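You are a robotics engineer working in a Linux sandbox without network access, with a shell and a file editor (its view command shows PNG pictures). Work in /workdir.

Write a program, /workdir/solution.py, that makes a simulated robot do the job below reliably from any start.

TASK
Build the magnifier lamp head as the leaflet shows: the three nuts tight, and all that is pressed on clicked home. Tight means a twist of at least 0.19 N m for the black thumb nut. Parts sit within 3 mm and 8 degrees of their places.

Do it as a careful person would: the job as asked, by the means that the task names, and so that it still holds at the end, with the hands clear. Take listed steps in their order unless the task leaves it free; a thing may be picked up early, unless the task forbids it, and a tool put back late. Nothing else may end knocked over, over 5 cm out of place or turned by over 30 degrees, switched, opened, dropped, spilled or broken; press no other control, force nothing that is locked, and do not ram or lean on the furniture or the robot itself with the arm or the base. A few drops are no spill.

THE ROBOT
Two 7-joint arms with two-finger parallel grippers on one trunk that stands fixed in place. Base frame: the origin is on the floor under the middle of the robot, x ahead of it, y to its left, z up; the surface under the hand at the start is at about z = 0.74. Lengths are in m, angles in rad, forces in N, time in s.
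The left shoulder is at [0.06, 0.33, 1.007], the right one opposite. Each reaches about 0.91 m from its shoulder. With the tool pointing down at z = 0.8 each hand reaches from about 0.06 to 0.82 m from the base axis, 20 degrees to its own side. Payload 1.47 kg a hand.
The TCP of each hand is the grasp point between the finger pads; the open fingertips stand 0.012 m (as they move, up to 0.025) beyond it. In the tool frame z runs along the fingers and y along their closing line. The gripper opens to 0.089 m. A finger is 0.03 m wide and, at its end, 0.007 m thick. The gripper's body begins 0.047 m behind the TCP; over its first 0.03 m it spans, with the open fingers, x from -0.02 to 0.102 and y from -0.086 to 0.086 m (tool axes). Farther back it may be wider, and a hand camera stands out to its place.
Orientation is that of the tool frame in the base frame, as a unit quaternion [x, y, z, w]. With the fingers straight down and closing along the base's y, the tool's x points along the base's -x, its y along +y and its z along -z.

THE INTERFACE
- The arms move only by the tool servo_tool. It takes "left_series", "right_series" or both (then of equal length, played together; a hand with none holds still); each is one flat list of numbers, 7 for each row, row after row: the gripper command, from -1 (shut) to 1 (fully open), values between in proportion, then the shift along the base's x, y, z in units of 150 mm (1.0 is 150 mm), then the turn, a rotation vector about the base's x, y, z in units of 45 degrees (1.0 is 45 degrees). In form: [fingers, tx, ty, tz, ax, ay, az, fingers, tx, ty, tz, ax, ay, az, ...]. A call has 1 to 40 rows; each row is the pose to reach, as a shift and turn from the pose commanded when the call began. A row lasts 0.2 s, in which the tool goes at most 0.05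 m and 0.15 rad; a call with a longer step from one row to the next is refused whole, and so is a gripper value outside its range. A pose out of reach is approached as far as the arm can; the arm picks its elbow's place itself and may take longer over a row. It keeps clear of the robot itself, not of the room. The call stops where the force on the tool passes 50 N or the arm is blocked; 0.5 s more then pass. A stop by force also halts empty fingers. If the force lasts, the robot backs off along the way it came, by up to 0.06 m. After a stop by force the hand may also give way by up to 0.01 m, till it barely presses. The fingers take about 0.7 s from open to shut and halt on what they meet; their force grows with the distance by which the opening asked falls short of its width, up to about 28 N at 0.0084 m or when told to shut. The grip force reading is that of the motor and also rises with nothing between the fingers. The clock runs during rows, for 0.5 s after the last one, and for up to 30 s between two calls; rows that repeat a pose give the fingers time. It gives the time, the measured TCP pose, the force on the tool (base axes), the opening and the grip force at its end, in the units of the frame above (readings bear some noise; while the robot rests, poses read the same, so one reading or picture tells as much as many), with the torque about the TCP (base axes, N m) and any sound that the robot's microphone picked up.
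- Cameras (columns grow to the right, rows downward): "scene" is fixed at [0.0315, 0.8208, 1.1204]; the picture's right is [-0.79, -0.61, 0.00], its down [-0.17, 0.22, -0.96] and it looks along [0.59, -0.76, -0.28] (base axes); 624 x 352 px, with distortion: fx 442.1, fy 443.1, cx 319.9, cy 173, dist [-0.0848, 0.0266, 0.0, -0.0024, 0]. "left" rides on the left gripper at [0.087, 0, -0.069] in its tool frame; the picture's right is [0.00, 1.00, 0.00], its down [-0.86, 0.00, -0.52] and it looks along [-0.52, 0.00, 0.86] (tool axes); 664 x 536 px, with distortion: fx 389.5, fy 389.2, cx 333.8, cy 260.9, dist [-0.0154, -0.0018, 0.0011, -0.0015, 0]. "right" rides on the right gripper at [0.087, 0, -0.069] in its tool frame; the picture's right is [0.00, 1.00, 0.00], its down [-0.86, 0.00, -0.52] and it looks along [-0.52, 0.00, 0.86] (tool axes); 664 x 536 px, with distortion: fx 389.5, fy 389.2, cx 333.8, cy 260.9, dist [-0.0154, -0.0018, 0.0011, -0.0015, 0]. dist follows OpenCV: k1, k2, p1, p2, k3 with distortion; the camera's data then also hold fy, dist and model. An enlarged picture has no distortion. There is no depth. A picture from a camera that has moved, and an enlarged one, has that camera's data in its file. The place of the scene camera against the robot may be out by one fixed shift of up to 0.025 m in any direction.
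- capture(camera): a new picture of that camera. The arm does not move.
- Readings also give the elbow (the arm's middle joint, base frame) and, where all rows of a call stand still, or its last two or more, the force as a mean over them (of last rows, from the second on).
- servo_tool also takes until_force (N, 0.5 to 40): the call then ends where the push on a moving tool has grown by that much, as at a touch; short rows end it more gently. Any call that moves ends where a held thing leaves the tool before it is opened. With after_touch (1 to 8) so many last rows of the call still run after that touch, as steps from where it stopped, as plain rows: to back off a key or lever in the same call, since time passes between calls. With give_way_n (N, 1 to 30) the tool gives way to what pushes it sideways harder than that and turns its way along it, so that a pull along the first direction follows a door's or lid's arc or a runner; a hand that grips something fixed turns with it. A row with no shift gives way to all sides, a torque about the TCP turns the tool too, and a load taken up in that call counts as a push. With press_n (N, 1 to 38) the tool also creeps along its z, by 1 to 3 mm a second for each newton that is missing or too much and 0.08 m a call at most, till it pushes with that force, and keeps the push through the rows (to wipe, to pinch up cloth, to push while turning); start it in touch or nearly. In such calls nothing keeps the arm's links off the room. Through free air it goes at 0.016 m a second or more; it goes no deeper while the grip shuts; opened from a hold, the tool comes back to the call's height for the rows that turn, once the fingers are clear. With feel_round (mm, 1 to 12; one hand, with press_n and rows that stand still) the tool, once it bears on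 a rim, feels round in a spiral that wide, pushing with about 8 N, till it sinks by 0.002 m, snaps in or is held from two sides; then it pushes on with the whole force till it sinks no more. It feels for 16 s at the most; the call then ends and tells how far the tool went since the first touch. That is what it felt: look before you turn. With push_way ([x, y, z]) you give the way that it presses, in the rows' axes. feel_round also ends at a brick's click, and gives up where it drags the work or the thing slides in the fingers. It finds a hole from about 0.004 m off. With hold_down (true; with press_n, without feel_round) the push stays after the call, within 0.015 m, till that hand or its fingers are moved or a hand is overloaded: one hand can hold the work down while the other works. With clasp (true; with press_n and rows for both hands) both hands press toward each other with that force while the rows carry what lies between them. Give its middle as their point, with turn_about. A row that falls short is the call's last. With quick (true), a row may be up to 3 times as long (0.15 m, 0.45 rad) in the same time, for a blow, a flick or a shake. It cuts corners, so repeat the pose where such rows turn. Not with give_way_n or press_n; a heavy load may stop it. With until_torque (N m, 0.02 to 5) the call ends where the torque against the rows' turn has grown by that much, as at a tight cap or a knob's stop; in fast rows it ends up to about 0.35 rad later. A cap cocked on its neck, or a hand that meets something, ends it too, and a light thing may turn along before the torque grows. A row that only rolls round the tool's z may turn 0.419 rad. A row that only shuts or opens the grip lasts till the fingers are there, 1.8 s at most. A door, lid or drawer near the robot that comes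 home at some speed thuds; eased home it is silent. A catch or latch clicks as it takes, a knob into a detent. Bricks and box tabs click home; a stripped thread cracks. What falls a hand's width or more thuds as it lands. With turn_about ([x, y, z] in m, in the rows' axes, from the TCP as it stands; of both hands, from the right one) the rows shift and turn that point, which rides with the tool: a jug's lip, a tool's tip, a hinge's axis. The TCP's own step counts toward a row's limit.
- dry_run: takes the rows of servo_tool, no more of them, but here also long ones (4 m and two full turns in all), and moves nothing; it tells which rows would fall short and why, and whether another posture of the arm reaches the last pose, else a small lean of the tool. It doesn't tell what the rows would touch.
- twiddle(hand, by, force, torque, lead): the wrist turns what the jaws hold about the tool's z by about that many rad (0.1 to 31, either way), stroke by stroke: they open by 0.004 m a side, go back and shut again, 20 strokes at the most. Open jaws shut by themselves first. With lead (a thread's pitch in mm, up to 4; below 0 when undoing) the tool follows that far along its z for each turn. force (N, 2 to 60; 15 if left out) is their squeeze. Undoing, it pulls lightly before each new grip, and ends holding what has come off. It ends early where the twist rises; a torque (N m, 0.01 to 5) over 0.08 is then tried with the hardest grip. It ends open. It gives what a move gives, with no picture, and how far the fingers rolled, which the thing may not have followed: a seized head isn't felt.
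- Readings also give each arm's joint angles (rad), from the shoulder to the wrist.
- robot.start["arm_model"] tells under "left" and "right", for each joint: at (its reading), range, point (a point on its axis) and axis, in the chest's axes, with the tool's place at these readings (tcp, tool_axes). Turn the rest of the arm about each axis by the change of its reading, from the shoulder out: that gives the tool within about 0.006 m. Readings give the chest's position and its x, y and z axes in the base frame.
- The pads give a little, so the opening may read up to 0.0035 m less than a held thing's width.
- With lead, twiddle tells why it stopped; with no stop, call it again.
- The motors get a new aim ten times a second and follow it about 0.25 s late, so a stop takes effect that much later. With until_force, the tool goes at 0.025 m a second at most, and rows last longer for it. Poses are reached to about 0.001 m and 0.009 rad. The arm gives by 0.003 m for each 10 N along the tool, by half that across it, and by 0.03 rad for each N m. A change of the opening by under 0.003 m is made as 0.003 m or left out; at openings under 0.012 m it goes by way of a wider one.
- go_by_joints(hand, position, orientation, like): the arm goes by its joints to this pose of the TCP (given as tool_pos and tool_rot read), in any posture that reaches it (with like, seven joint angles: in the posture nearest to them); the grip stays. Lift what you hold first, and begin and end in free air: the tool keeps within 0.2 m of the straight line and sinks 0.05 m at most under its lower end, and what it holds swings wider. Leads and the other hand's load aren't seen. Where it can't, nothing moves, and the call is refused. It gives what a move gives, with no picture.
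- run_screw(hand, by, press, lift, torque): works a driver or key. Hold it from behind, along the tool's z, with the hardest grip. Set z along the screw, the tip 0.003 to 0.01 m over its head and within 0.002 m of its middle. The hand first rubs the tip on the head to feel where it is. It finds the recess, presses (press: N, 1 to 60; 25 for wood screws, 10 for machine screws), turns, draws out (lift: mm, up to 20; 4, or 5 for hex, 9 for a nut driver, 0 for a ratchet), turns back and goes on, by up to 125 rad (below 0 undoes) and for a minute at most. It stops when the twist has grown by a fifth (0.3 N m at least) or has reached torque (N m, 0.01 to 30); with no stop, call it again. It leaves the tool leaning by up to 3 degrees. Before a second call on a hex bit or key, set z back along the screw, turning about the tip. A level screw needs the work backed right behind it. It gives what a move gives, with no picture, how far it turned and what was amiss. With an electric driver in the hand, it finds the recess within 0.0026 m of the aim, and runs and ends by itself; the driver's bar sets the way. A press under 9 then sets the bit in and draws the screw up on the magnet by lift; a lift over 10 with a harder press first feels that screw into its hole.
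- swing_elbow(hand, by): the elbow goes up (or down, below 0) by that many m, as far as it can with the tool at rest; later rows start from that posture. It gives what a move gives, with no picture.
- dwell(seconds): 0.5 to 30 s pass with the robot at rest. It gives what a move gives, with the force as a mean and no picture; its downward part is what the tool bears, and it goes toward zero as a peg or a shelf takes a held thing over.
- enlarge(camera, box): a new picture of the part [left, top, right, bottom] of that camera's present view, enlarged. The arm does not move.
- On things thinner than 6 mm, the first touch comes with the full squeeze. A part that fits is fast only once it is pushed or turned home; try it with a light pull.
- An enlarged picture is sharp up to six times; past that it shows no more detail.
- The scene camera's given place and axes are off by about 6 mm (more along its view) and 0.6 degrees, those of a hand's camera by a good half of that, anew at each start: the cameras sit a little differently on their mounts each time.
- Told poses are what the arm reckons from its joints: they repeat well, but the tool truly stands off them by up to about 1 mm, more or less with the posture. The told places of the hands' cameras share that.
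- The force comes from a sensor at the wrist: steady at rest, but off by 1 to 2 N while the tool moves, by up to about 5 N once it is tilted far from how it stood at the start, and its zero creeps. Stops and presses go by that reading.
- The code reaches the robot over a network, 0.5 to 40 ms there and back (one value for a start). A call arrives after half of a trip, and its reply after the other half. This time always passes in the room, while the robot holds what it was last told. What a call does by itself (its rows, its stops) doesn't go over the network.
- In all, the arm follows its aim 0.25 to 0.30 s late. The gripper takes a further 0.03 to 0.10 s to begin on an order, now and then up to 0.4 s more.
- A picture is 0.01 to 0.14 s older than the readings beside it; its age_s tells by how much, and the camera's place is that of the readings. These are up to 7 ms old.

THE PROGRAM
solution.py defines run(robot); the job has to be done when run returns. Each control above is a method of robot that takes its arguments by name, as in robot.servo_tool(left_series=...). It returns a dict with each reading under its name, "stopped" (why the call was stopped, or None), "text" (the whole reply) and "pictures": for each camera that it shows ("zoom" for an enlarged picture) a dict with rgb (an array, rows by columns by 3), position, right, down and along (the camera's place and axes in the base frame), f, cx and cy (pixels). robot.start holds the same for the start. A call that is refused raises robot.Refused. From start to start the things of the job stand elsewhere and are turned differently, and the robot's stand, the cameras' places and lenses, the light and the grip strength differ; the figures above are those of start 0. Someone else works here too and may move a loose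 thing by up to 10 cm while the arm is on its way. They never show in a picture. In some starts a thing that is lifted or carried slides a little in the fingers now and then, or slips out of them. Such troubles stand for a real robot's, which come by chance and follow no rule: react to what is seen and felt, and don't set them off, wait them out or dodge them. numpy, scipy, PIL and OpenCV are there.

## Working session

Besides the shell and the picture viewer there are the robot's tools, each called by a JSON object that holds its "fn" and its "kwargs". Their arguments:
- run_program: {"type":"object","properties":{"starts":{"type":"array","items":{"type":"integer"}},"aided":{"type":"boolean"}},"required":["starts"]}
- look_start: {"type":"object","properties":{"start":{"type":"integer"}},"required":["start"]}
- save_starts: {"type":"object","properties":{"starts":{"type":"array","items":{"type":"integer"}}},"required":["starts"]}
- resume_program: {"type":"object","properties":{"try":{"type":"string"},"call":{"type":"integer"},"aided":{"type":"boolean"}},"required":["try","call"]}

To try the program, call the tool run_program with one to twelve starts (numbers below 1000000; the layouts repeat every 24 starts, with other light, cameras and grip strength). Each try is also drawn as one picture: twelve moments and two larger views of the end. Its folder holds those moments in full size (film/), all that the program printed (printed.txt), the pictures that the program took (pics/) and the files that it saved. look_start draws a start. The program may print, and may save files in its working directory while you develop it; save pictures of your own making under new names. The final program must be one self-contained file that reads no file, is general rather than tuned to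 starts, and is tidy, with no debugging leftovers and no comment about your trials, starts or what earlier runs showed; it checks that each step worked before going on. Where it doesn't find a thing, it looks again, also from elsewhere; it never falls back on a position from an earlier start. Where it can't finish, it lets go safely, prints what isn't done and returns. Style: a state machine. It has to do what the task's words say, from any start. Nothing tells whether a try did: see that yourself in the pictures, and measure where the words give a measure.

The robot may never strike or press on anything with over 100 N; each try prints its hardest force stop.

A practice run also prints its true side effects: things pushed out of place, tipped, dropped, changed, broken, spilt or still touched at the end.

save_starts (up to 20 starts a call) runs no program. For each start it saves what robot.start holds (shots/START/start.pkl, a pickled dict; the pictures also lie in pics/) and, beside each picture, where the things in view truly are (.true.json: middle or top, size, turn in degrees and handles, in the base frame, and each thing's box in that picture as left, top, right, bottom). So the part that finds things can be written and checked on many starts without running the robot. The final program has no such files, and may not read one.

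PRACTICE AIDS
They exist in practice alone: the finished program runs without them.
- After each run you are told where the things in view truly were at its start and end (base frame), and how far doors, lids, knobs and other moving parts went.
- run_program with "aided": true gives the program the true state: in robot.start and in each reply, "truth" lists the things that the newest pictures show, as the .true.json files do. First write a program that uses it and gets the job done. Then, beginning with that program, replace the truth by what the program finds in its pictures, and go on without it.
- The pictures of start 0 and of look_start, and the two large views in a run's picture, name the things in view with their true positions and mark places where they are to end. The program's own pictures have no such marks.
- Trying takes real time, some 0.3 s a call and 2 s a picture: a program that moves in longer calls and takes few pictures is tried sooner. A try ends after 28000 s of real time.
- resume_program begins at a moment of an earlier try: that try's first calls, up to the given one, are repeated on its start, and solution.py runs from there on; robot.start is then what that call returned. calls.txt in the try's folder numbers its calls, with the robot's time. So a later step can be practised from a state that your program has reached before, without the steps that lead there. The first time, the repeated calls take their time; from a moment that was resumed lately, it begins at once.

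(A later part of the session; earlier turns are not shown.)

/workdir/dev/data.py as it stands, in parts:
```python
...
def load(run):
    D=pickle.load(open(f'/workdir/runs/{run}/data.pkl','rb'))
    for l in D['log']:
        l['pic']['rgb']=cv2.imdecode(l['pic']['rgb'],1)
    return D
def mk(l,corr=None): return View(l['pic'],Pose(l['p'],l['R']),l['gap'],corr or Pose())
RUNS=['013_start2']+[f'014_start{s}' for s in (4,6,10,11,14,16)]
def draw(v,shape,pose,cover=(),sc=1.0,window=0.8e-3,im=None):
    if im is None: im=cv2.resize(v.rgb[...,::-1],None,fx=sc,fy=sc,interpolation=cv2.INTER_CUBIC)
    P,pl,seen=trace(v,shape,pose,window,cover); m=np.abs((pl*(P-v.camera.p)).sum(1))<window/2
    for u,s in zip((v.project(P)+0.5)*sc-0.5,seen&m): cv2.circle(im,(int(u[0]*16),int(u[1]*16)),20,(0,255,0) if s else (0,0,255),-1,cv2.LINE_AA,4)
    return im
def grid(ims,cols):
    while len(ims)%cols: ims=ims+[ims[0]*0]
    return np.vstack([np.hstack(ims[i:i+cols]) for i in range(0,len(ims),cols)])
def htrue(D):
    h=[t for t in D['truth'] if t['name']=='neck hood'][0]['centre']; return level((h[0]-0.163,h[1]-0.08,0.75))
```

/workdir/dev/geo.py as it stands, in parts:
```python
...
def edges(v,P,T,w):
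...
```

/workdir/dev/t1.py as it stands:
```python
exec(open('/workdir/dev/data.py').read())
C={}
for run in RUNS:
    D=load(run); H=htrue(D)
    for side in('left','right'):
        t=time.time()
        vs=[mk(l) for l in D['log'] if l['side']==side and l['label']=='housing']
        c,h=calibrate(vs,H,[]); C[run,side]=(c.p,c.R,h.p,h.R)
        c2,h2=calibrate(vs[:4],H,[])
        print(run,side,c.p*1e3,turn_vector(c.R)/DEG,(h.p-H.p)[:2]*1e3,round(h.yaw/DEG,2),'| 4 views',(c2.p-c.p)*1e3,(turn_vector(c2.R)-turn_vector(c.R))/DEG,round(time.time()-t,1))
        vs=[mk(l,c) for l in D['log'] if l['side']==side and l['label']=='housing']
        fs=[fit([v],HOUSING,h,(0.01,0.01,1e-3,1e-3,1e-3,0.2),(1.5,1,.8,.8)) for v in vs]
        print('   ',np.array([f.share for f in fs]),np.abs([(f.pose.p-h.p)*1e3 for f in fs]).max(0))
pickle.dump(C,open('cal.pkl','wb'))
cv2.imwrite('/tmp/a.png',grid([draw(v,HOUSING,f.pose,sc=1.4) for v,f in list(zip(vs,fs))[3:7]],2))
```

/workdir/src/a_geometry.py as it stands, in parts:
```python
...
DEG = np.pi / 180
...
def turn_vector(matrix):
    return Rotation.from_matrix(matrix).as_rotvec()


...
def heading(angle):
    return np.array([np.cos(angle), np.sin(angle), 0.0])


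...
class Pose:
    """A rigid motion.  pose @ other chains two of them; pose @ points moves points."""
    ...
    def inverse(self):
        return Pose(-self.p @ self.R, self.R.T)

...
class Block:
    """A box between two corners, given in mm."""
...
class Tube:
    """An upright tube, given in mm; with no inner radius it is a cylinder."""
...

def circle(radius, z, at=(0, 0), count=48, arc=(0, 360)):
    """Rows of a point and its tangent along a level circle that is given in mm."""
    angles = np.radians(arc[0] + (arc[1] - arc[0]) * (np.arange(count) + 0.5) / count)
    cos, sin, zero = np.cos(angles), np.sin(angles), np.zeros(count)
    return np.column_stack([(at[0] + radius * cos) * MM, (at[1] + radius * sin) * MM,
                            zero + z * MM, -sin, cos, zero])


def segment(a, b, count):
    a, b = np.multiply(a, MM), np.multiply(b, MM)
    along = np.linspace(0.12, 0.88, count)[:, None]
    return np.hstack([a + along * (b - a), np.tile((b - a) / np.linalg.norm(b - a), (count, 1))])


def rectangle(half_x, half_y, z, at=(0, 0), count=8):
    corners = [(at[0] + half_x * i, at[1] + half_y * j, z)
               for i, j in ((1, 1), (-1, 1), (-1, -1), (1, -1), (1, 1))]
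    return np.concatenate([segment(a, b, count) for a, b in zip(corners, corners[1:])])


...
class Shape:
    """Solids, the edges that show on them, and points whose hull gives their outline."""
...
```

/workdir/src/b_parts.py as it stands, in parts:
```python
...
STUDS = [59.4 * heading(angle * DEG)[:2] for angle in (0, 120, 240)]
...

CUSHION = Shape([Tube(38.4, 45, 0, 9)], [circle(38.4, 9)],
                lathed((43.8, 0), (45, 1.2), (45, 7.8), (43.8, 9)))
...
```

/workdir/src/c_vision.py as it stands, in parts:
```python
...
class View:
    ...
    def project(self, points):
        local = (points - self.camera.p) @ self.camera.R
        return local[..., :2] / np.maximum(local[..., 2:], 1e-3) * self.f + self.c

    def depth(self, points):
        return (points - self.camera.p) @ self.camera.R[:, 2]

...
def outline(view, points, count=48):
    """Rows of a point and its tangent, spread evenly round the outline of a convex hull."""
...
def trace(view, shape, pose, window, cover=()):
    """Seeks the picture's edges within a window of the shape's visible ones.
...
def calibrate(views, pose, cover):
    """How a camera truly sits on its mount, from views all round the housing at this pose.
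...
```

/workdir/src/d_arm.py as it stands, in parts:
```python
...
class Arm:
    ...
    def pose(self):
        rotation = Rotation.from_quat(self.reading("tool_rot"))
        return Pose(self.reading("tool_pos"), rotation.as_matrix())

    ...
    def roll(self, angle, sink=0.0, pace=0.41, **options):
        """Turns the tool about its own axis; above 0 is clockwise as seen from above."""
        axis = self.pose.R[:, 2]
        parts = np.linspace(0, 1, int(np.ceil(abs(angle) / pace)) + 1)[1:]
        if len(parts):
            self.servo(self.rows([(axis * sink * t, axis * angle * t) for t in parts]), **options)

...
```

```bash
cd /workdir/dev && cat > dims.py <<'E'
exec(open('/workdir/dev/data.py').read())
def refine(build,P,items,fixed=(),freedom=(0.003,0.003,0.003,0.005,0.005,0.02),its=(1.5,1.0,0.8,0.8),show=True):
    """build(P)->(solids,{name:edges},hull); items: list of [views,pose,cover]"""
    names=[k for k in P if k not in fixed]
    for w in its:
        solids,G,hull=build(P); sh=Shape(solids,G.values(),hull)
        dG=[]
        for k in names:
            Q=dict(P); Q[k]+=0.1; _,G2,h2=build(Q); dG.append(((np.concatenate([np.zeros((0,6)),*G2.values()])-sh.edges)[:,:3]/1e-4, None if hull is None else (h2-hull)/1e-4))
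        A=np.eye(len(names))*3.0; b=np.zeros(len(names)); st={}; lab=np.array([n for n,g in G.items() for _ in g]+['hull'])
        for it in items:
            it[1]=fit(it[0],sh,it[1],freedom,(w*1.5,w,w),it[2]).pose; pose=it[1]; Js=[];rs=[];Ws=[]
            for v in it[0]:
                pts,pl,seen=trace(v,sh,pose,w*1e-3,it[2]); loc=pose.inverse()@pts
                if not len(pts): continue
                r=(pl*(pts-v.camera.p)).sum(1)*1e3
                if len(sh.edges):
                    d=np.linalg.norm(loc[:,None]-sh.edges[None,:,:3],axis=2); i=d.argmin(1); isE=d.min(1)<1e-7
                else: i=np.zeros(len(loc),int); isE=np.zeros(len(loc),bool)
                J=np.zeros((len(pts),len(names)))
                if hull is not None and (~isE).any():
                    o0=outline(v,pose@hull); hp=pose@hull; pix=v.project(hp); order=cv2.convexHull(pix.astype(np.float32),returnPoints=False)[:,0]; a_,b_=hp[order],hp[np.roll(order,-1)]
                    t=np.clip(((pts[:,None]-a_)*(b_-a_)).sum(2)/((b_-a_)**2).sum(1),0,1); dd=np.linalg.norm(a_+t[...,None]*(b_-a_)-pts[:,None],axis=2); sidx=dd.argmin(1); tt=t[np.arange(len(pts)),sidx][:,None]
                for j,(de,dh) in enumerate(dG):
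                    disp=de[i] if len(de) else np.zeros((len(pts),3))
                    if hull is not None and (~isE).any(): disp=np.where(isE[:,None],disp,dh[order[sidx]]*(1-tt)+dh[np.roll(order,-1)[sidx]]*tt)
                    J[:,j]=((disp@pose.R.T)*pl).sum(1)
                Js.append(np.hstack([J,pl,np.cross(pts-pose.p,pl)*1e3])); rs.append(r); Ws.append(seen/(1+(r/(0.35*w))**2)**2)
                for n,rr,s in zip(lab[np.where(isE,i,-1)],r,seen): st.setdefault(n,[]).append((s and abs(rr)<0.4,abs(rr) if s else np.nan))
            J=np.vstack(Js);r=np.concatenate(rs);W=np.concatenate(Ws); Hh=J.T*W@J; g=J.T*W@r; n=len(names)
            Hp=Hh[n:,n:]+np.diag((0.6/(np.array(freedom)*[1e3,1e3,1e3,1,1,1]))**2)
            K=Hh[:n,n:]@np.linalg.inv(Hp); A+=Hh[:n,:n]-K@Hh[n:,:n]; b+=g[:n]-K@g[n:]
        dx=-np.linalg.solve(A,b)
        for k,d in zip(names,dx): P[k]+=d
    if show:
        print({k:round(float(v),2) for k,v in P.items()})
        print({k:(round(float(np.mean([x[0] for x in v])),2),round(float(np.nanmedian([x[1] for x in v])),2)) for k,v in st.items()})
    return Shape(solids,G.values(),hull)
E
cat > t4.py <<'E'
exec(open('/workdir/dev/dims.py').read())
k=1.0157
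P=dict(ro=101.1,ri=98,rz=28.3,fz=8,hr=38.3,hz=8,so=12,si=9.5,sz=14.6,sr=84,dr=3,dz=8.3,ny=28.4,nz=8,nx=184.8,dx=133,dxo=15.9,dyo=18.9,dxi=13.8,dyi=16.8,bz=13.4,fx=164.8,fxo=7.9,fyo=11.7,fxi=5.7,fyi=9.6,wo=49.1,wi=46.3,wz=20.2,rof=0.0,sof=8.)
def build(P):
    S=[P['sr']*heading(a*DEG)[:2] for a in range(30,360,60)]; T=[60.2*heading(a*DEG)[:2] for a in (0,120,240)]
    sol=[Tube(P['hr'],P['ro'],0,P['fz']),Tube(P['ri'],P['ro'],0,P['rz']),Tube(P['wi'],P['wo'],0,P['wz']),Block((98,-P['ny'],0),(P['nx'],P['ny'],8)),Block((185,-13,0),(206,13,20)),
       Block((P['dx']-P['dxo'],-P['dyo'],0),(P['dx']+P['dxo'],P['dyo'],P['bz'])),*(Tube(P['si'],P['so'],0,P['sz'],a) for a in S),*(Tube(0,5.5,0,30,a) for a in T),*(Tube(0,3,0,46.5,a) for a in T)]
    G=dict(ro=circle(P['ro'],P['rz'],count=90),ri=circle(P['ri'],P['rz'],count=90),foot=circle(P['ri'],P['fz'],count=45),hole=circle(P['hr'],P['hz'],count=30),ofoot=circle(P['ro']+.01,P['rof'],count=45),
      so=np.vstack([circle(P['so'],P['sz'],a,16) for a in S]),si=np.vstack([circle(P['si'],P['sz'],a,16) for a in S]),dot=np.vstack([circle(P['dr'],P['dz'],a,10) for a in S]),
      sof=np.vstack([circle(P['so']+.01,P['sof'],a,16) for a in S]),sif=np.vstack([circle(P['si']-.01,P['sof'],a,16) for a in S]),
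      neck=np.vstack([segment((102,s*P['ny'],P['nz']),(184,s*P['ny'],P['nz']),14) for s in(1,-1)]+[segment((P['nx'],s*14,P['nz']),(P['nx'],s*28,P['nz']),4) for s in(1,-1)]),
      do=rectangle(P['dxo'],P['dyo'],P['bz'],(P['dx'],0),6),di=rectangle(P['dxi'],P['dyi'],P['bz'],(P['dx'],0),6),fo=rectangle(P['fxo'],P['fyo'],P['bz'],(P['fx'],0),5),fi=rectangle(P['fxi'],P['fyi'],P['bz'],(P['fx'],0),5),
      wo=circle(P['wo'],P['wz']),wi=circle(P['wi'],P['wz']))
    return sol,G,None
sol,G,_=build(P); HOUSING=Shape(sol,G.values())
items=[]
for run in RUNS:
    D=load(run); H=htrue(D)
    for side in('left','right'):
        ls=[l for l in D['log'] if l['side']==side and l['label']=='housing']
        r=calibrate([mk(l) for l in ls],H,[])
        if r is None: print(run,side,'fail'); continue
        c,h=r; print(run,side,c.p*1e3,turn_vector(c.R)*1e3,(h.p-H.p)[:2]*1e3,round(h.yaw/DEG,2))
        items+=[[[mk(l,c)],h,[]] for l in ls[1::2]]
sh=refine(build,P,items,fixed=('sr','fz'),its=(1.5,1,.8,.8,.8))
cv2.imwrite('/tmp/a.png',grid([draw(it[0][0],sh,it[1],sc=1.4) for it in items[:4]],2))
E
time python3 t4.py
```

```text
013_start2 left [-0.04 -0.53  3.04] [ 0.6  -2.19  2.69] [0.76 0.44] -0.16
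013_start2 right [ 0.58 -2.84  2.03] [ -7.56 -14.92  13.4 ] [1.46 0.75] -0.68
014_start4 left [2.05 0.77 2.25] [ 3.26 -3.53  5.17] [0.01 0.31] -0.14
014_start4 right [-2.42  0.89 -2.11] [-2.2  -2.    9.24] [-0.52 -0.38] -0.3
014_start6 left [2.19 1.51 2.71] [ 0.4  -6.66  2.19] [ 0.56 -0.21] -0.03
014_start6 right [ 2.1  -1.3  -0.61] [-4.31 -1.3  12.82] [ 0.03 -0.09] -0.56
014_start10 left [6.98 0.67 0.34] [ 6.67 -3.94  2.27] [0.17 0.09] -0.33
014_start10 right [2.22 1.28 2.57] [ 2.73 -3.07 21.35] [-0.29 -1.09] -0.76
014_start11 left [ 0.64 -0.43 -1.22] [ 1.61  0.98 -4.27] [-0.36  1.13] 0.19
014_start11 right [ 0.61 -0.99 -1.65] [ 0.21 -0.17  4.9 ] [ 0.76 -0.38] -0.53
014_start14 left [-1.62 -0.57  0.06] [-2.96 -5.73  6.01] [-0.33 -0.05] -0.3
014_start14 right [-2.47 -2.22  2.06] [-3.18 -0.28  3.61] [-0.72  1.55] -0.14
014_start16 left [1.38 2.83 0.17] [0.64 2.88 4.8 ] [-0.77 -0.46] -0.24
014_start16 right fail
{'ro': 101.12, 'ri': 97.79, 'rz': 27.82, 'fz': 8.0, 'hr': 38.76, 'hz': 7.75, 'so': 11.89, 'si': 9.39, 'sz': 14.48, 'sr': 84.0, 'dr': 3.13, 'dz': 8.02, 'ny': 29.09, 'nz': 6.64, 'nx': 184.76, 'dx': 133.15, 'dxo': 16.48, 'dyo': 18.86, 'dxi': 13.93, 'dyi': 16.76, 'bz': 13.09, 'fx': 164.97, 'fxo': 8.41, 'fyo': 11.95, 'fxi': 6.34, 'fyi': 9.96, 'wo': 49.02, 'wi': 46.61, 'wz': 19.82, 'rof': 0.0, 'sof': 8.09}
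{np.str_('ro'): (0.99, 0.06), np.str_('ri'): (0.99, 0.05), np.str_('foot'): (0.92, 0.08), np.str_('hole'): (0.95, 0.07), np.str_('so'): (0.72, 0.13), np.str_('si'): (0.37, 0.41), np.str_('dot'): (0.98, 0.1), np.str_('sof'): (0.99, 0.07), np.str_('sif'): (0.99, 0.09), np.str_('neck'): (0.88, 0.14), np.str_('do'): (0.63, 0.16), np.str_('di'): (0.47, 0.27), np.str_('fo'): (0.63, 0.12), np.str_('fi'): (0.42, 0.11), np.str_('wo'): (0.94, 0.06), np.str_('wi'): (0.78, 0.08)}
real	0m43.510s
user	0m45.693s
sys	0m0.418s
```

```bash
cd /workdir/dev && python3 - <<'E'
s=open('t4.py').read()
s=s.replace("P=dict(ro=101.1,","P=dict(tr=60.2,pr=5.5,pz=30.,bf=8.,sw=3.,sh=46.5,ro=101.1,").replace("ri=98,rz=28.3,fz=8,hr=38.3,hz=8,so=12,si=9.5,sz=14.6","ri=97.8,rz=27.9,fz=8,hr=38.8,hz=7.8,so=11.9,si=9.4,sz=14.5").replace("ny=28.4,nz=8,nx=184.8,dx=133,dxo=15.9,dyo=18.9,dxi=13.8,dyi=16.8,bz=13.4,fx=164.8,fxo=7.9,fyo=11.7,fxi=5.7,fyi=9.6","ny=29,nz=7,nx=184.8,dx=133.1,dxo=16.2,dyo=18.9,dxi=13.9,dyi=16.8,bz=13.1,fx=165,fxo=8.3,fyo=12,fxi=6,fyi=9.9")
s=s.replace("T=[60.2*","T=[P['tr']*").replace("Tube(0,5.5,0,30,a)","Tube(0,P['pr'],0,P['pz'],a)")
s=s.replace("Block((P['dx']-P['dxo'],-P['dyo'],0),(P['dx']+P['dxo'],P['dyo'],P['bz'])),","*walls(P['dx'],P['dxi'],P['dxo'],P['dyi'],P['dyo'],P['bz']),*walls(P['fx'],P['fxi'],P['fxo'],P['fyi'],P['fyo'],P['bz']),")
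s=s.replace("def build","def walls(x,xi,xo,yi,yo,z): return [b for s in(1,-1) for b in (Block((x+s*xi,-yo,0),(x+s*xo,yo,z)),Block((x-xo,s*yi,0),(x+xo,s*yo,z)))]\ndef build")
s=s.replace("      wo=circle","      dof=rectangle(P['dxo']+.01,P['dyo']+.01,P['bf'],(P['dx'],0),6),dif=rectangle(P['dxi']-.01,P['dyi']-.01,P['bf'],(P['dx'],0),6),fof=rectangle(P['fxo']+.01,P['fyo']+.01,P['bf'],(P['fx'],0),6),fif=rectangle(P['fxi']-.01,P['fyi']-.01,P['bf'],(P['fx'],0),6),pt=np.vstack([circle(P['pr'],P['pz'],a,16) for a in T]),pf=np.vstack([circle(P['pr']+.01,8,a,16) for a in T]),st=np.vstack([circle(P['sw']-.5,P['sh'],a,12) for a in T]),\n      wo=circle")
s=s.replace("c,h=r; print(","c,h=r; 0 and print(").replace("ls[1::2]","ls[1:6]")
open('t4.py','w').write(s)
E
sed -i 's/st.setdefault(n,/st.setdefault(str(n),/' dims.py; time python3 t4.py
```

```text
013_start2 left fail
013_start2 right fail
014_start4 left fail
014_start4 right fail
014_start6 left fail
014_start6 right fail
014_start10 left fail
014_start10 right fail
014_start11 left fail
014_start11 right fail
014_start14 left fail
014_start14 right fail
014_start16 left fail
014_start16 right fail
{'tr': 60.2, 'pr': 5.5, 'pz': 30.0, 'bf': 8.0, 'sw': 3.0, 'sh': 46.5, 'ro': 101.1, 'ri': 97.8, 'rz': 27.9, 'fz': 8.0, 'hr': 38.8, 'hz': 7.8, 'so': 11.9, 'si': 9.4, 'sz': 14.5, 'sr': 84.0, 'dr': 3.0, 'dz': 8.3, 'ny': 29.0, 'nz': 7.0, 'nx': 184.8, 'dx': 133.1, 'dxo': 16.2, 'dyo': 18.9, 'dxi': 13.9, 'dyi': 16.8, 'bz': 13.1, 'fx': 165.0, 'fxo': 8.3, 'fyo': 12.0, 'fxi': 6.0, 'fyi': 9.9, 'wo': 49.1, 'wi': 46.3, 'wz': 20.2, 'rof': 0.0, 'sof': 8.0}
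{}Traceback (most recent call last):
  File "/workdir/dev/t4.py", line 28, in <module>
    cv2.imwrite('/tmp/a.png',grid([draw(it[0][0],sh,it[1],sc=1.4) for it in items[:4]],2))
                             ~~~~^^^^^^^^^^^^^^^^^^^^^^^^^^^^^^^^^^^^^^^^^^^^^^^^^^^^^^^^
  File "<string>", line 19, in grid
    return _nx.concatenate(arrs, 0, dtype=dtype, casting=casting)
           ~~~~~~~~~~~~~~~^^^^^^^^^^^^^^^^^^^^^^^^^^^^^^^^^^^^^^^
ValueError: need at least one array to concatenate

real	1m53.684s
user	1m52.538s
sys	0m0.227s
```

View /tmp/a.png

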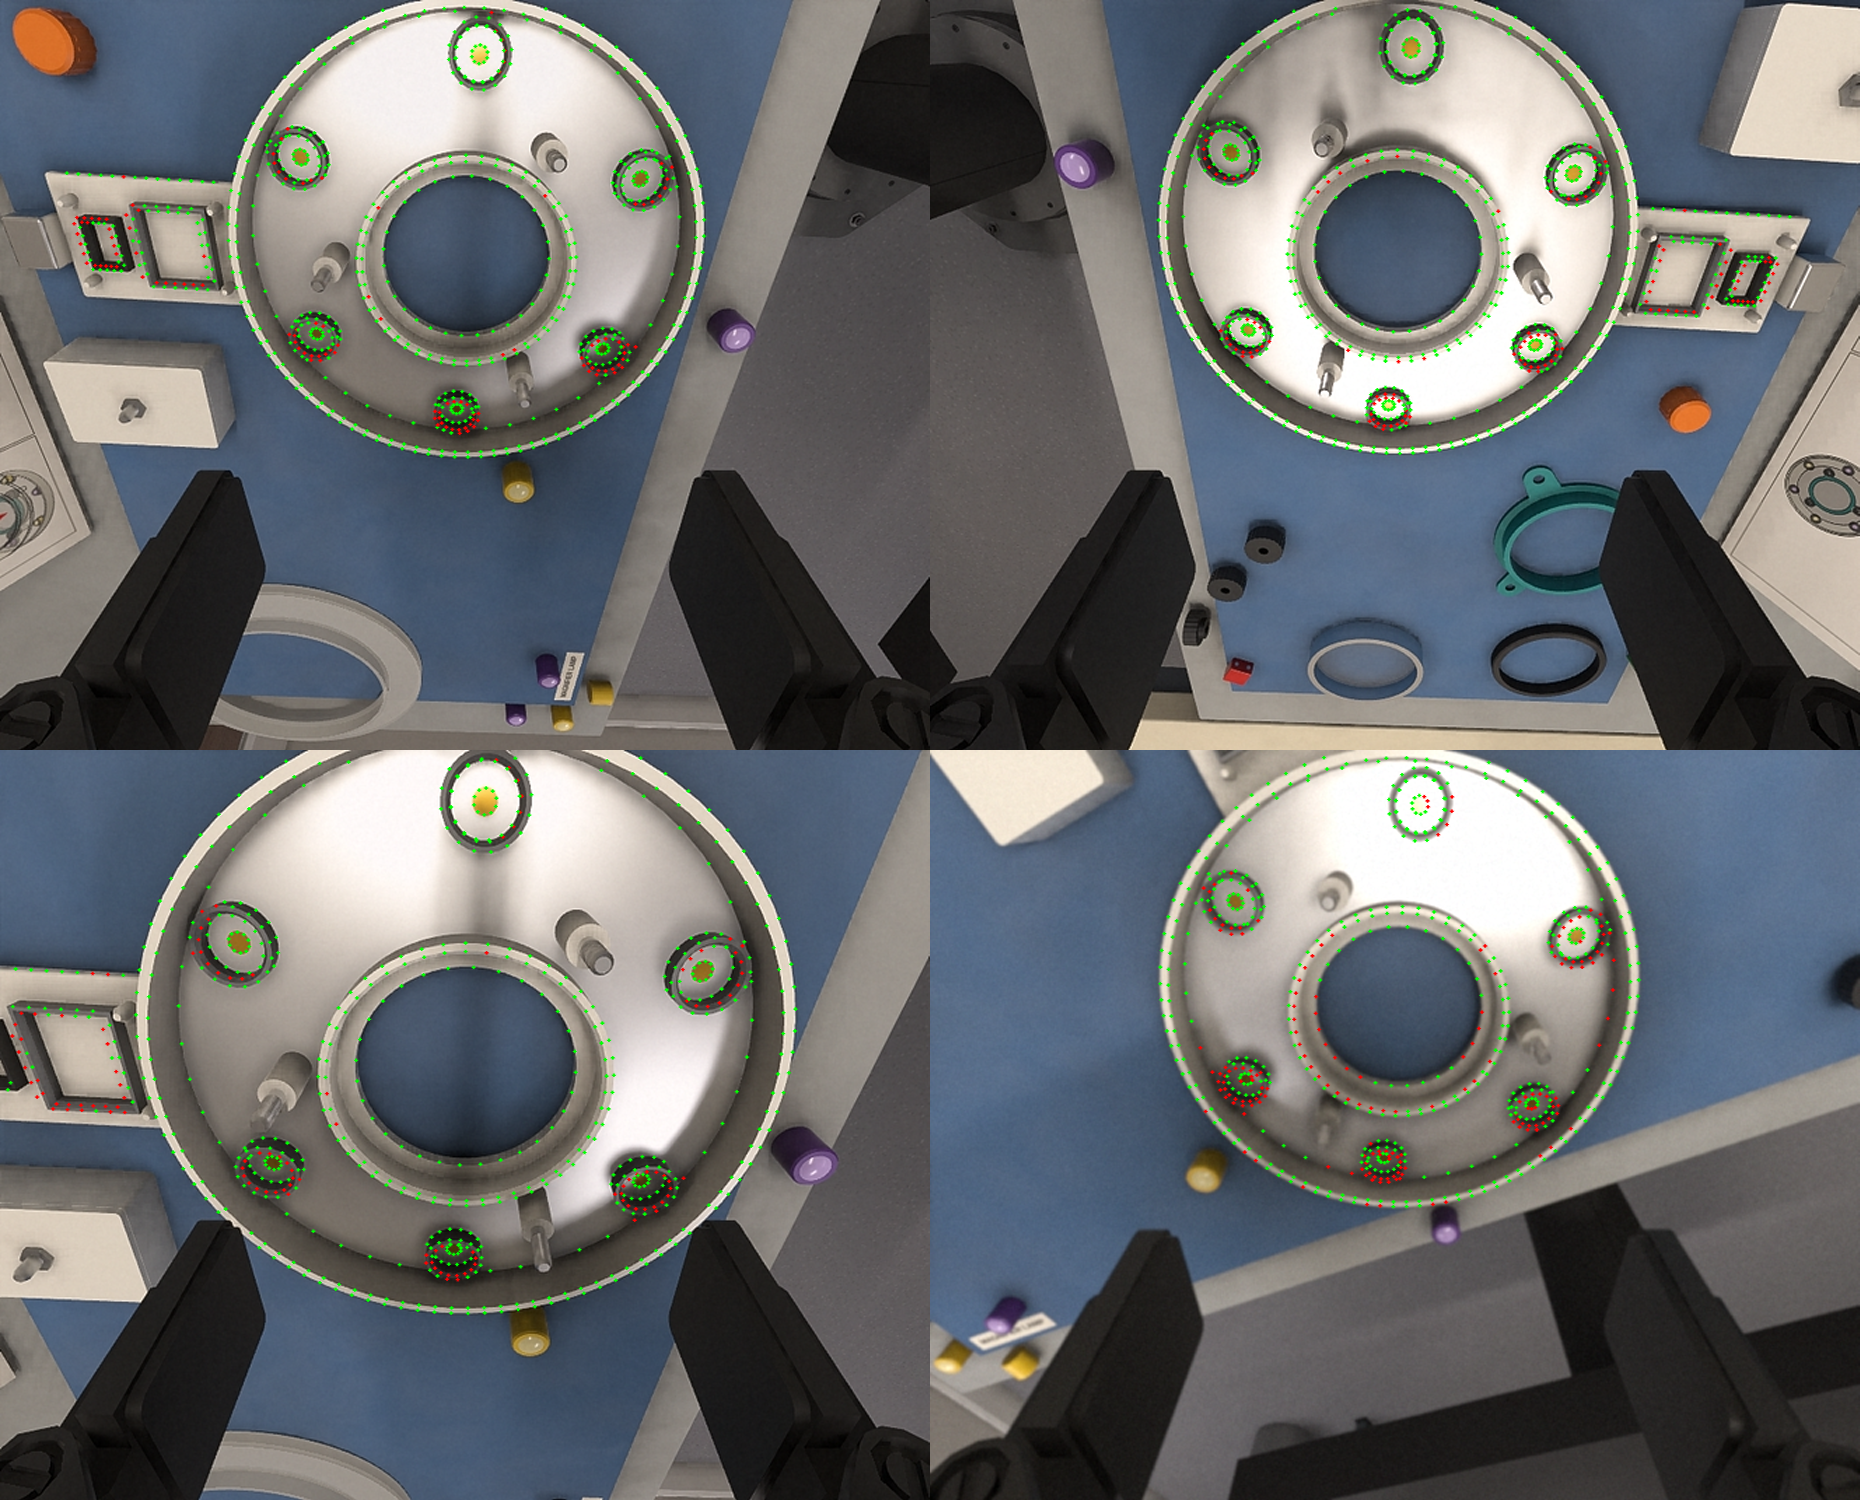

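```bash
cd /workdir/dev && python3 - <<'E'
s=open('../src/b_parts.py').read()
i=s.index("STUDS ="); j=s.index("CUSHION =")
s=s[:i]+'''STUDS = [60 * heading(angle * DEG)[:2] for angle in (0, 120, 240)]
SOCKETS = {angle: 84 * heading(angle * DEG)[:2] for angle in (30, 150, 270, 330, 90, 210)}
DRIVER_BAY, FUSE_BAY, HOOD_SEAT = (133.1, 0), (165, 0), (145, 0)

HOUSING = Shape(
    [Tube(38.8, 101.1, 0, 8), Tube(97.8, 101.1, 0, 27.9), Tube(46.5, 49, 0, 19.9),
     Block((98, -29, 0), (185, 29, 7.8)), Block((185, -14, 0), (207, 14, 20)),
     *walls(DRIVER_BAY, 13.9, 16.8, 2.2, 13.1), *walls(FUSE_BAY, 6, 9.9, 2.2, 13.1),
     *(Tube(0, 2.5, 0, 16.3, (x, y)) for x in (114, 176) for y in (-18.5, 18.5)),
     *(Tube(9.4, 11.9, 0, 14.5, at) for at in SOCKETS.values()),
     *(Tube(0, 5.5, 0, 30, at) for at in STUDS), *(Tube(0, 3, 0, 46.5, at) for at in STUDS)],
    [circle(101.1, 27.9, count=90), circle(97.8, 27.9, count=90), circle(97.8, 8, count=45),
     circle(38.8, 7.8, count=30), circle(49, 19.9, count=30),
     *(circle(r, z, at, count) for at in SOCKETS.values()
       for r, z, count in ((11.9, 14.5, 12), (11.9, 8, 16), (9.4, 8, 16), (3.1, 8.1, 10))),
     *(segment((102, y, 7), (184, y, 7), 14) for y in (-28.9, 28.9)),
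     *(rectangle(x + wall, y + wall, 8, at, 6) for wall in (0, 2.2)
       for x, y, at in ((13.9, 16.8, DRIVER_BAY), (6, 9.9, FUSE_BAY)))])

'''+s[j:]
open('../src/b_parts.py','w').write(s)
s=open('../src/a_geometry.py').read()
s=s.replace('''def circle(''','''def walls(at, half_x, half_y, thickness, top):
    """The four walls round a rectangular bay."""
    (x, y), far_x, far_y = at, half_x + thickness, half_y + thickness
    return [block for side in (1, -1) for block in (
        Block((x + side * half_x, y - far_y, 0), (x + side * far_x, y + far_y, top)),
        Block((x - far_x, y + side * half_y, 0), (x + far_x, y + side * far_y, top)))]


def circle(''')
open('../src/a_geometry.py','w').write(s)
s=open('t4.py').read()
s=s.replace("sol,G,_=build(P); HOUSING=Shape(sol,G.values())\n","").replace("def walls(","def walls2(").replace("*walls(","*walls2(").replace("cv2.imwrite('/tmp/a.png',grid([draw(it[0][0],sh,it[1],sc=1.4) for it in items[:4]],2))","")
open('t4.py','w').write(s)
E
time python3 t4.py; python3 t1.py
```

```text
{'tr': 60.04, 'pr': 5.91, 'pz': 28.56, 'bf': 7.32, 'sw': 3.21, 'sh': 46.07, 'ro': 101.12, 'ri': 97.8, 'rz': 27.79, 'fz': 8.0, 'hr': 38.76, 'hz': 7.73, 'so': 11.9, 'si': 9.39, 'sz': 14.55, 'sr': 84.0, 'dr': 3.13, 'dz': 8.01, 'ny': 29.15, 'nz': 6.82, 'nx': 184.8, 'dx': 133.24, 'dxo': 16.38, 'dyo': 18.84, 'dxi': 14.04, 'dyi': 16.6, 'bz': 12.91, 'fx': 165.17, 'fxo': 8.34, 'fyo': 11.84, 'fxi': 6.31, 'fyi': 9.75, 'wo': 49.01, 'wi': 46.62, 'wz': 19.8, 'rof': 0.0, 'sof': 8.11}
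{'ro': (1.0, 0.06), 'ri': (0.99, 0.05), 'foot': (0.92, 0.08), 'hole': (0.95, 0.07), 'so': (0.74, 0.13), 'si': (0.35, 0.43), 'dot': (0.97, 0.1), 'sof': (1.0, 0.07), 'sif': (0.99, 0.09), 'neck': (0.86, 0.12), 'do': (0.6, 0.18), 'di': (0.46, 0.26), 'fo': (0.64, 0.16), 'fi': (0.43, 0.15), 'dof': (0.64, 0.09), 'dif': (0.68, 0.16), 'fof': (0.59, 0.2), 'fif': (0.63, 0.18), 'pt': (0.81, 0.12), 'pf': (0.92, 0.09), 'st': (0.49, 0.37), 'wo': (0.93, 0.06), 'wi': (0.79, 0.08)}
013_start2 left [-0.1  -0.69  3.48] [ 0.03 -0.09  0.03] [0.78 0.43] -0.05 | 4 views [-0.13  0.09 -0.08] [ 0.02  0.06 -0.11] 0.9
    [0.9  0.94 0.92 0.93 0.96 0.96 0.97] [0.12 0.13 0.32]
013_start2 right [ 0.37 -3.26  2.4 ] [-0.51 -0.79  0.66] [1.42 0.75] -0.58 | 4 views [-1.12  0.08  0.04] [ 0.04  0.44 -0.81] 2.7
    [0.76 0.81 0.69 0.74 0.89 0.94 0.84] [0.32 0.16 0.38]
014_start4 left [2.21 0.5  2.65] [ 0.15 -0.24  0.3 ] [0.02 0.31] -0.17 | 4 views [-0.67 -0.02 -0.04] [-0.01  0.22 -0.35] 1.0
    [0.89 0.89 0.9  0.87 0.92 0.95 0.93] [0.33 0.24 0.13]
014_start4 right [-2.72  0.55 -1.74] [-0.17 -0.03  0.49] [-0.5  -0.36] -0.26 | 4 views [-1.01  0.16  0.03] [ 0.02  0.33 -0.49] 0.9
    [0.82 0.9  0.76 0.77 0.89 0.93 0.9 ] [0.22 0.43 0.22]
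014_start6 left [2.25 1.11 3.09] [-0.04 -0.38  0.06] [ 0.57 -0.21] 0.01 | 4 views [-0.46 -0.02 -0.13] [ 0.01  0.15 -0.24] 0.9
    [0.87 0.91 0.91 0.9  0.93 0.93 0.94] [1.2  0.45 0.19]
014_start6 right [ 1.76 -1.47 -0.24] [-0.26  0.04  0.56] [ 0.03 -0.07] -0.37 | 4 views [-0.65  0.11 -0.07] [ 0.03  0.22 -0.35] 1.0
    [0.84 0.92 0.81 0.87 0.9  0.95 0.9 ] [0.11 0.18 0.18]
014_start10 left [6.95 0.4  0.75] [ 0.36 -0.2  -0.02] [0.19 0.09] -0.19 | 4 views [-0.18  0.1  -0.18] [ 0.01  0.05 -0.09] 0.9
    [0.9  0.93 0.93 0.92 0.92 0.94 0.97] [0.14 0.17 0.45]
014_start10 right [1.96 1.1  2.94] [ 0.14 -0.09  1.11] [-0.27 -1.08] -0.63 | 4 views [-1.46  0.17  0.03] [ 0.05  0.5  -0.8 ] 0.9
    [0.88 0.92 0.88 0.9  0.91 0.96 0.94] [0.32 0.17 0.47]
014_start11 left [ 0.46 -0.61 -0.76] [ 0.09  0.14 -0.48] [-0.36  1.13] 0.42 | 4 views [ 0.81 -0.06  0.02] [ 0.   -0.27  0.47] 1.0
    [0.9  0.92 0.94 0.93 0.94 0.94 0.97] [0.69 1.05 0.47]
014_start11 right [ 0.17 -1.12 -1.24] [0.01 0.13 0.09] [ 0.76 -0.38] -0.3 | 4 views [-0.1   0.25 -0.03] [ 0.02  0.02 -0.02] 1.0
    [0.89 0.95 0.86 0.9  0.9  0.97 0.93] [0.29 0.36 0.59]
014_start14 left [-1.64 -0.81  0.48] [-0.19 -0.31  0.24] [-0.32 -0.06] -0.2 | 4 views [-0.39  0.04 -0.08] [ 0.01  0.15 -0.21] 0.9
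    [0.9  0.91 0.92 0.92 0.94 0.95 0.97] [0.41 0.4  0.46]
014_start14 right [-2.51 -2.39  2.47] [-0.19 -0.01  0.2 ] [-0.71  1.56] -0.14 | 4 views [-0.21  0.07 -0.16] [ 0.03  0.08 -0.14] 0.9
    [0.9  0.95 0.89 0.91 0.92 0.96 0.95] [0.45 0.28 0.41]
014_start16 left [1.18 2.58 0.59] [0.01 0.23 0.21] [-0.77 -0.47] -0.18 | 4 views [-0.1  -0.04 -0.1 ] [-0.01  0.02 -0.01] 1.0
    [0.89 0.92 0.92 0.89 0.94 0.91 0.95] [0.61 0.41 0.34]
014_start16 right [-1.66 -0.07 -2.91] [-0.4  -0.25 -0.17] [-1.69  0.06] -0.17 | 4 views [-0.78  0.01  0.14] [ 0.03  0.27 -0.41] 1.0
    [0.88 0.91 0.89 0.92 0.92 0.94 0.95] [0.27 0.44 0.42]
real	0m36.774s
user	1m1.527s
sys	0m0.505s
```

```bash
cd /workdir/dev && cat > t5.py <<'E'
exec(open('/workdir/dev/data.py').read())
C=pickle.load(open('cal.pkl','rb'))
import collections
st=collections.defaultdict(list)
def hsv(rgb): return cv2.cvtColor(rgb.astype(np.float32)/255,cv2.COLOR_RGB2HSV)
for run in RUNS:
    D=load(run)
    for side in('left','right'):
        c=Pose(*C[run,side][:2]); ms=[]
        for l in D['log']:
            if l['side']==side and l['label'] in('overview','survey','housing'):
                h=hsv(l['pic']['rgb']); m=(abs(h[...,0]-212)<18)&(h[...,1]>0.3)&(h[...,2]>0.2); ms.append(np.median(l['pic']['rgb'][m],axis=0))
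        print(run,side,ms[0],ms[2],ms[6],end=' | ')
        gain=np.array([72,98,135])/ms[0]; cl=[]
        for l in D['log']:
            if l['side']==side and isinstance(l['label'],tuple):
                h=hsv(l['pic']['rgb']*gain); m=(abs(h[...,0]-212)<18)&(h[...,1]>0.3)&(h[...,2]>0.1)
                if m.mean()>0.1: cl.append(np.median(h[m][:,2]))
                v=mk(l,c); name,P=l['label']
                if 'ring' in name or 'lens' in name: continue
                u=v.project(np.array(P)); r=v.f*0.006/v.depth(np.array(P)); Y,X=np.ogrid[:536,:664]
                x=h[(X-u[0])**2+(Y-u[1])**2<r*r][::20]; x[:,0]=(x[:,0]+20)%360-20; st[name].append(x)
        print(np.percentile(cl,[0,50,100]))
for k,v in st.items():
    x=np.concatenate(v); print(k,[np.percentile(x[:,i],[2,15,50,85,98]) for i in range(3)])
E
python3 t5.py
```

```text
013_start2 left [ 86. 107. 135.] [ 78.  96. 122.] [ 65.  80. 100.] | [0.33 0.43 0.49]
013_start2 right [ 83. 104. 131.] [ 85. 106. 133.] [ 80.  99. 124.] | [0.35 0.43 0.52]
014_start4 left [ 94. 116. 146.] [ 76.  94. 118.] [ 71.  87. 109.] | [0.3  0.41 0.47]
014_start4 right [ 63.  81. 104.] [ 65.  83. 106.] [56. 72. 92.] | [0.29 0.38 0.55]
014_start6 left [ 90. 113. 142.] [ 79.  99. 124.] [ 74.  91. 114.] | [0.31 0.39 0.47]
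014_start6 right [ 96. 119. 147.] [ 83. 105. 129.] [ 81. 102. 125.] | [0.3  0.37 0.5 ]
014_start10 left [ 70.  93. 120.] [ 59.  78. 100.] [57. 75. 95.] | [0.31 0.43 0.49]
014_start10 right [ 68.  85. 106.] [ 71.  89. 111.] [ 69.  86. 107.] | [0.3  0.41 0.57]
014_start11 left [ 81. 108. 142.] [ 68.  91. 121.] [ 67.  88. 116.] | [0.33 0.43 0.52]
014_start11 right [ 80. 103. 130.] [ 95. 121. 152.] [ 81. 104. 130.] | [0.39 0.44 0.57]
014_start14 left [ 83. 104. 129.] [ 66.  82. 102.] [ 66.  81. 100.] | [0.29 0.37 0.47]
014_start14 right [ 85. 103. 126.] [ 75.  91. 112.] [ 76.  93. 114.] | [0.29 0.36 0.47]
014_start16 left [ 69.  88. 110.] [ 74.  94. 116.] [ 70.  87. 107.] | [0.37 0.44 0.52]
014_start16 right [64. 81. 99.] [ 80. 100. 123.] [ 72.  90. 110.] | [0.4  0.47 0.67]
yellow bulb unit [array([47.97, 49.36, 50.95, 59.95, 68.83]), array([0.13, 0.21, 0.59, 0.8 , 0.84]), array([0.28, 0.46, 0.62, 0.71, 0.81])]
purple bulb unit [array([247.22, 254.32, 258.44, 263.32, 265.38]), array([0.22, 0.3 , 0.43, 0.56, 0.6 ]), array([0.22, 0.31, 0.47, 0.67, 0.78])]
neck hood [array([117.07, 156.82, 187.8 , 208.62, 222.03]), array([0.01, 0.02, 0.03, 0.06, 0.1 ]), array([0.3 , 0.36, 0.47, 0.62, 0.75])]
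black thumb nut [array([ 27.51, 173.86, 213.53, 238.09, 296.63]), array([0.02, 0.04, 0.08, 0.21, 0.72]), array([0.01, 0.03, 0.14, 0.2 , 0.25])]
lamp driver [array([121.39, 126.16, 129.55, 188.06, 217.62]), array([0.03, 0.09, 0.46, 0.53, 0.6 ]), array([0.2 , 0.25, 0.35, 0.5 , 0.97])]
red plug-in fuse [array([-3.17, -0.57,  1.25,  2.38,  3.71]), array([0.38, 0.51, 0.71, 0.77, 0.81]), array([0.29, 0.38, 0.47, 0.54, 0.64])]
dimmer knob [array([20.58, 22.46, 24.17, 25.29, 26.53]), array([0.62, 0.72, 0.78, 0.82, 0.85]), array([0.29, 0.49, 0.58, 0.63, 0.69])]
```

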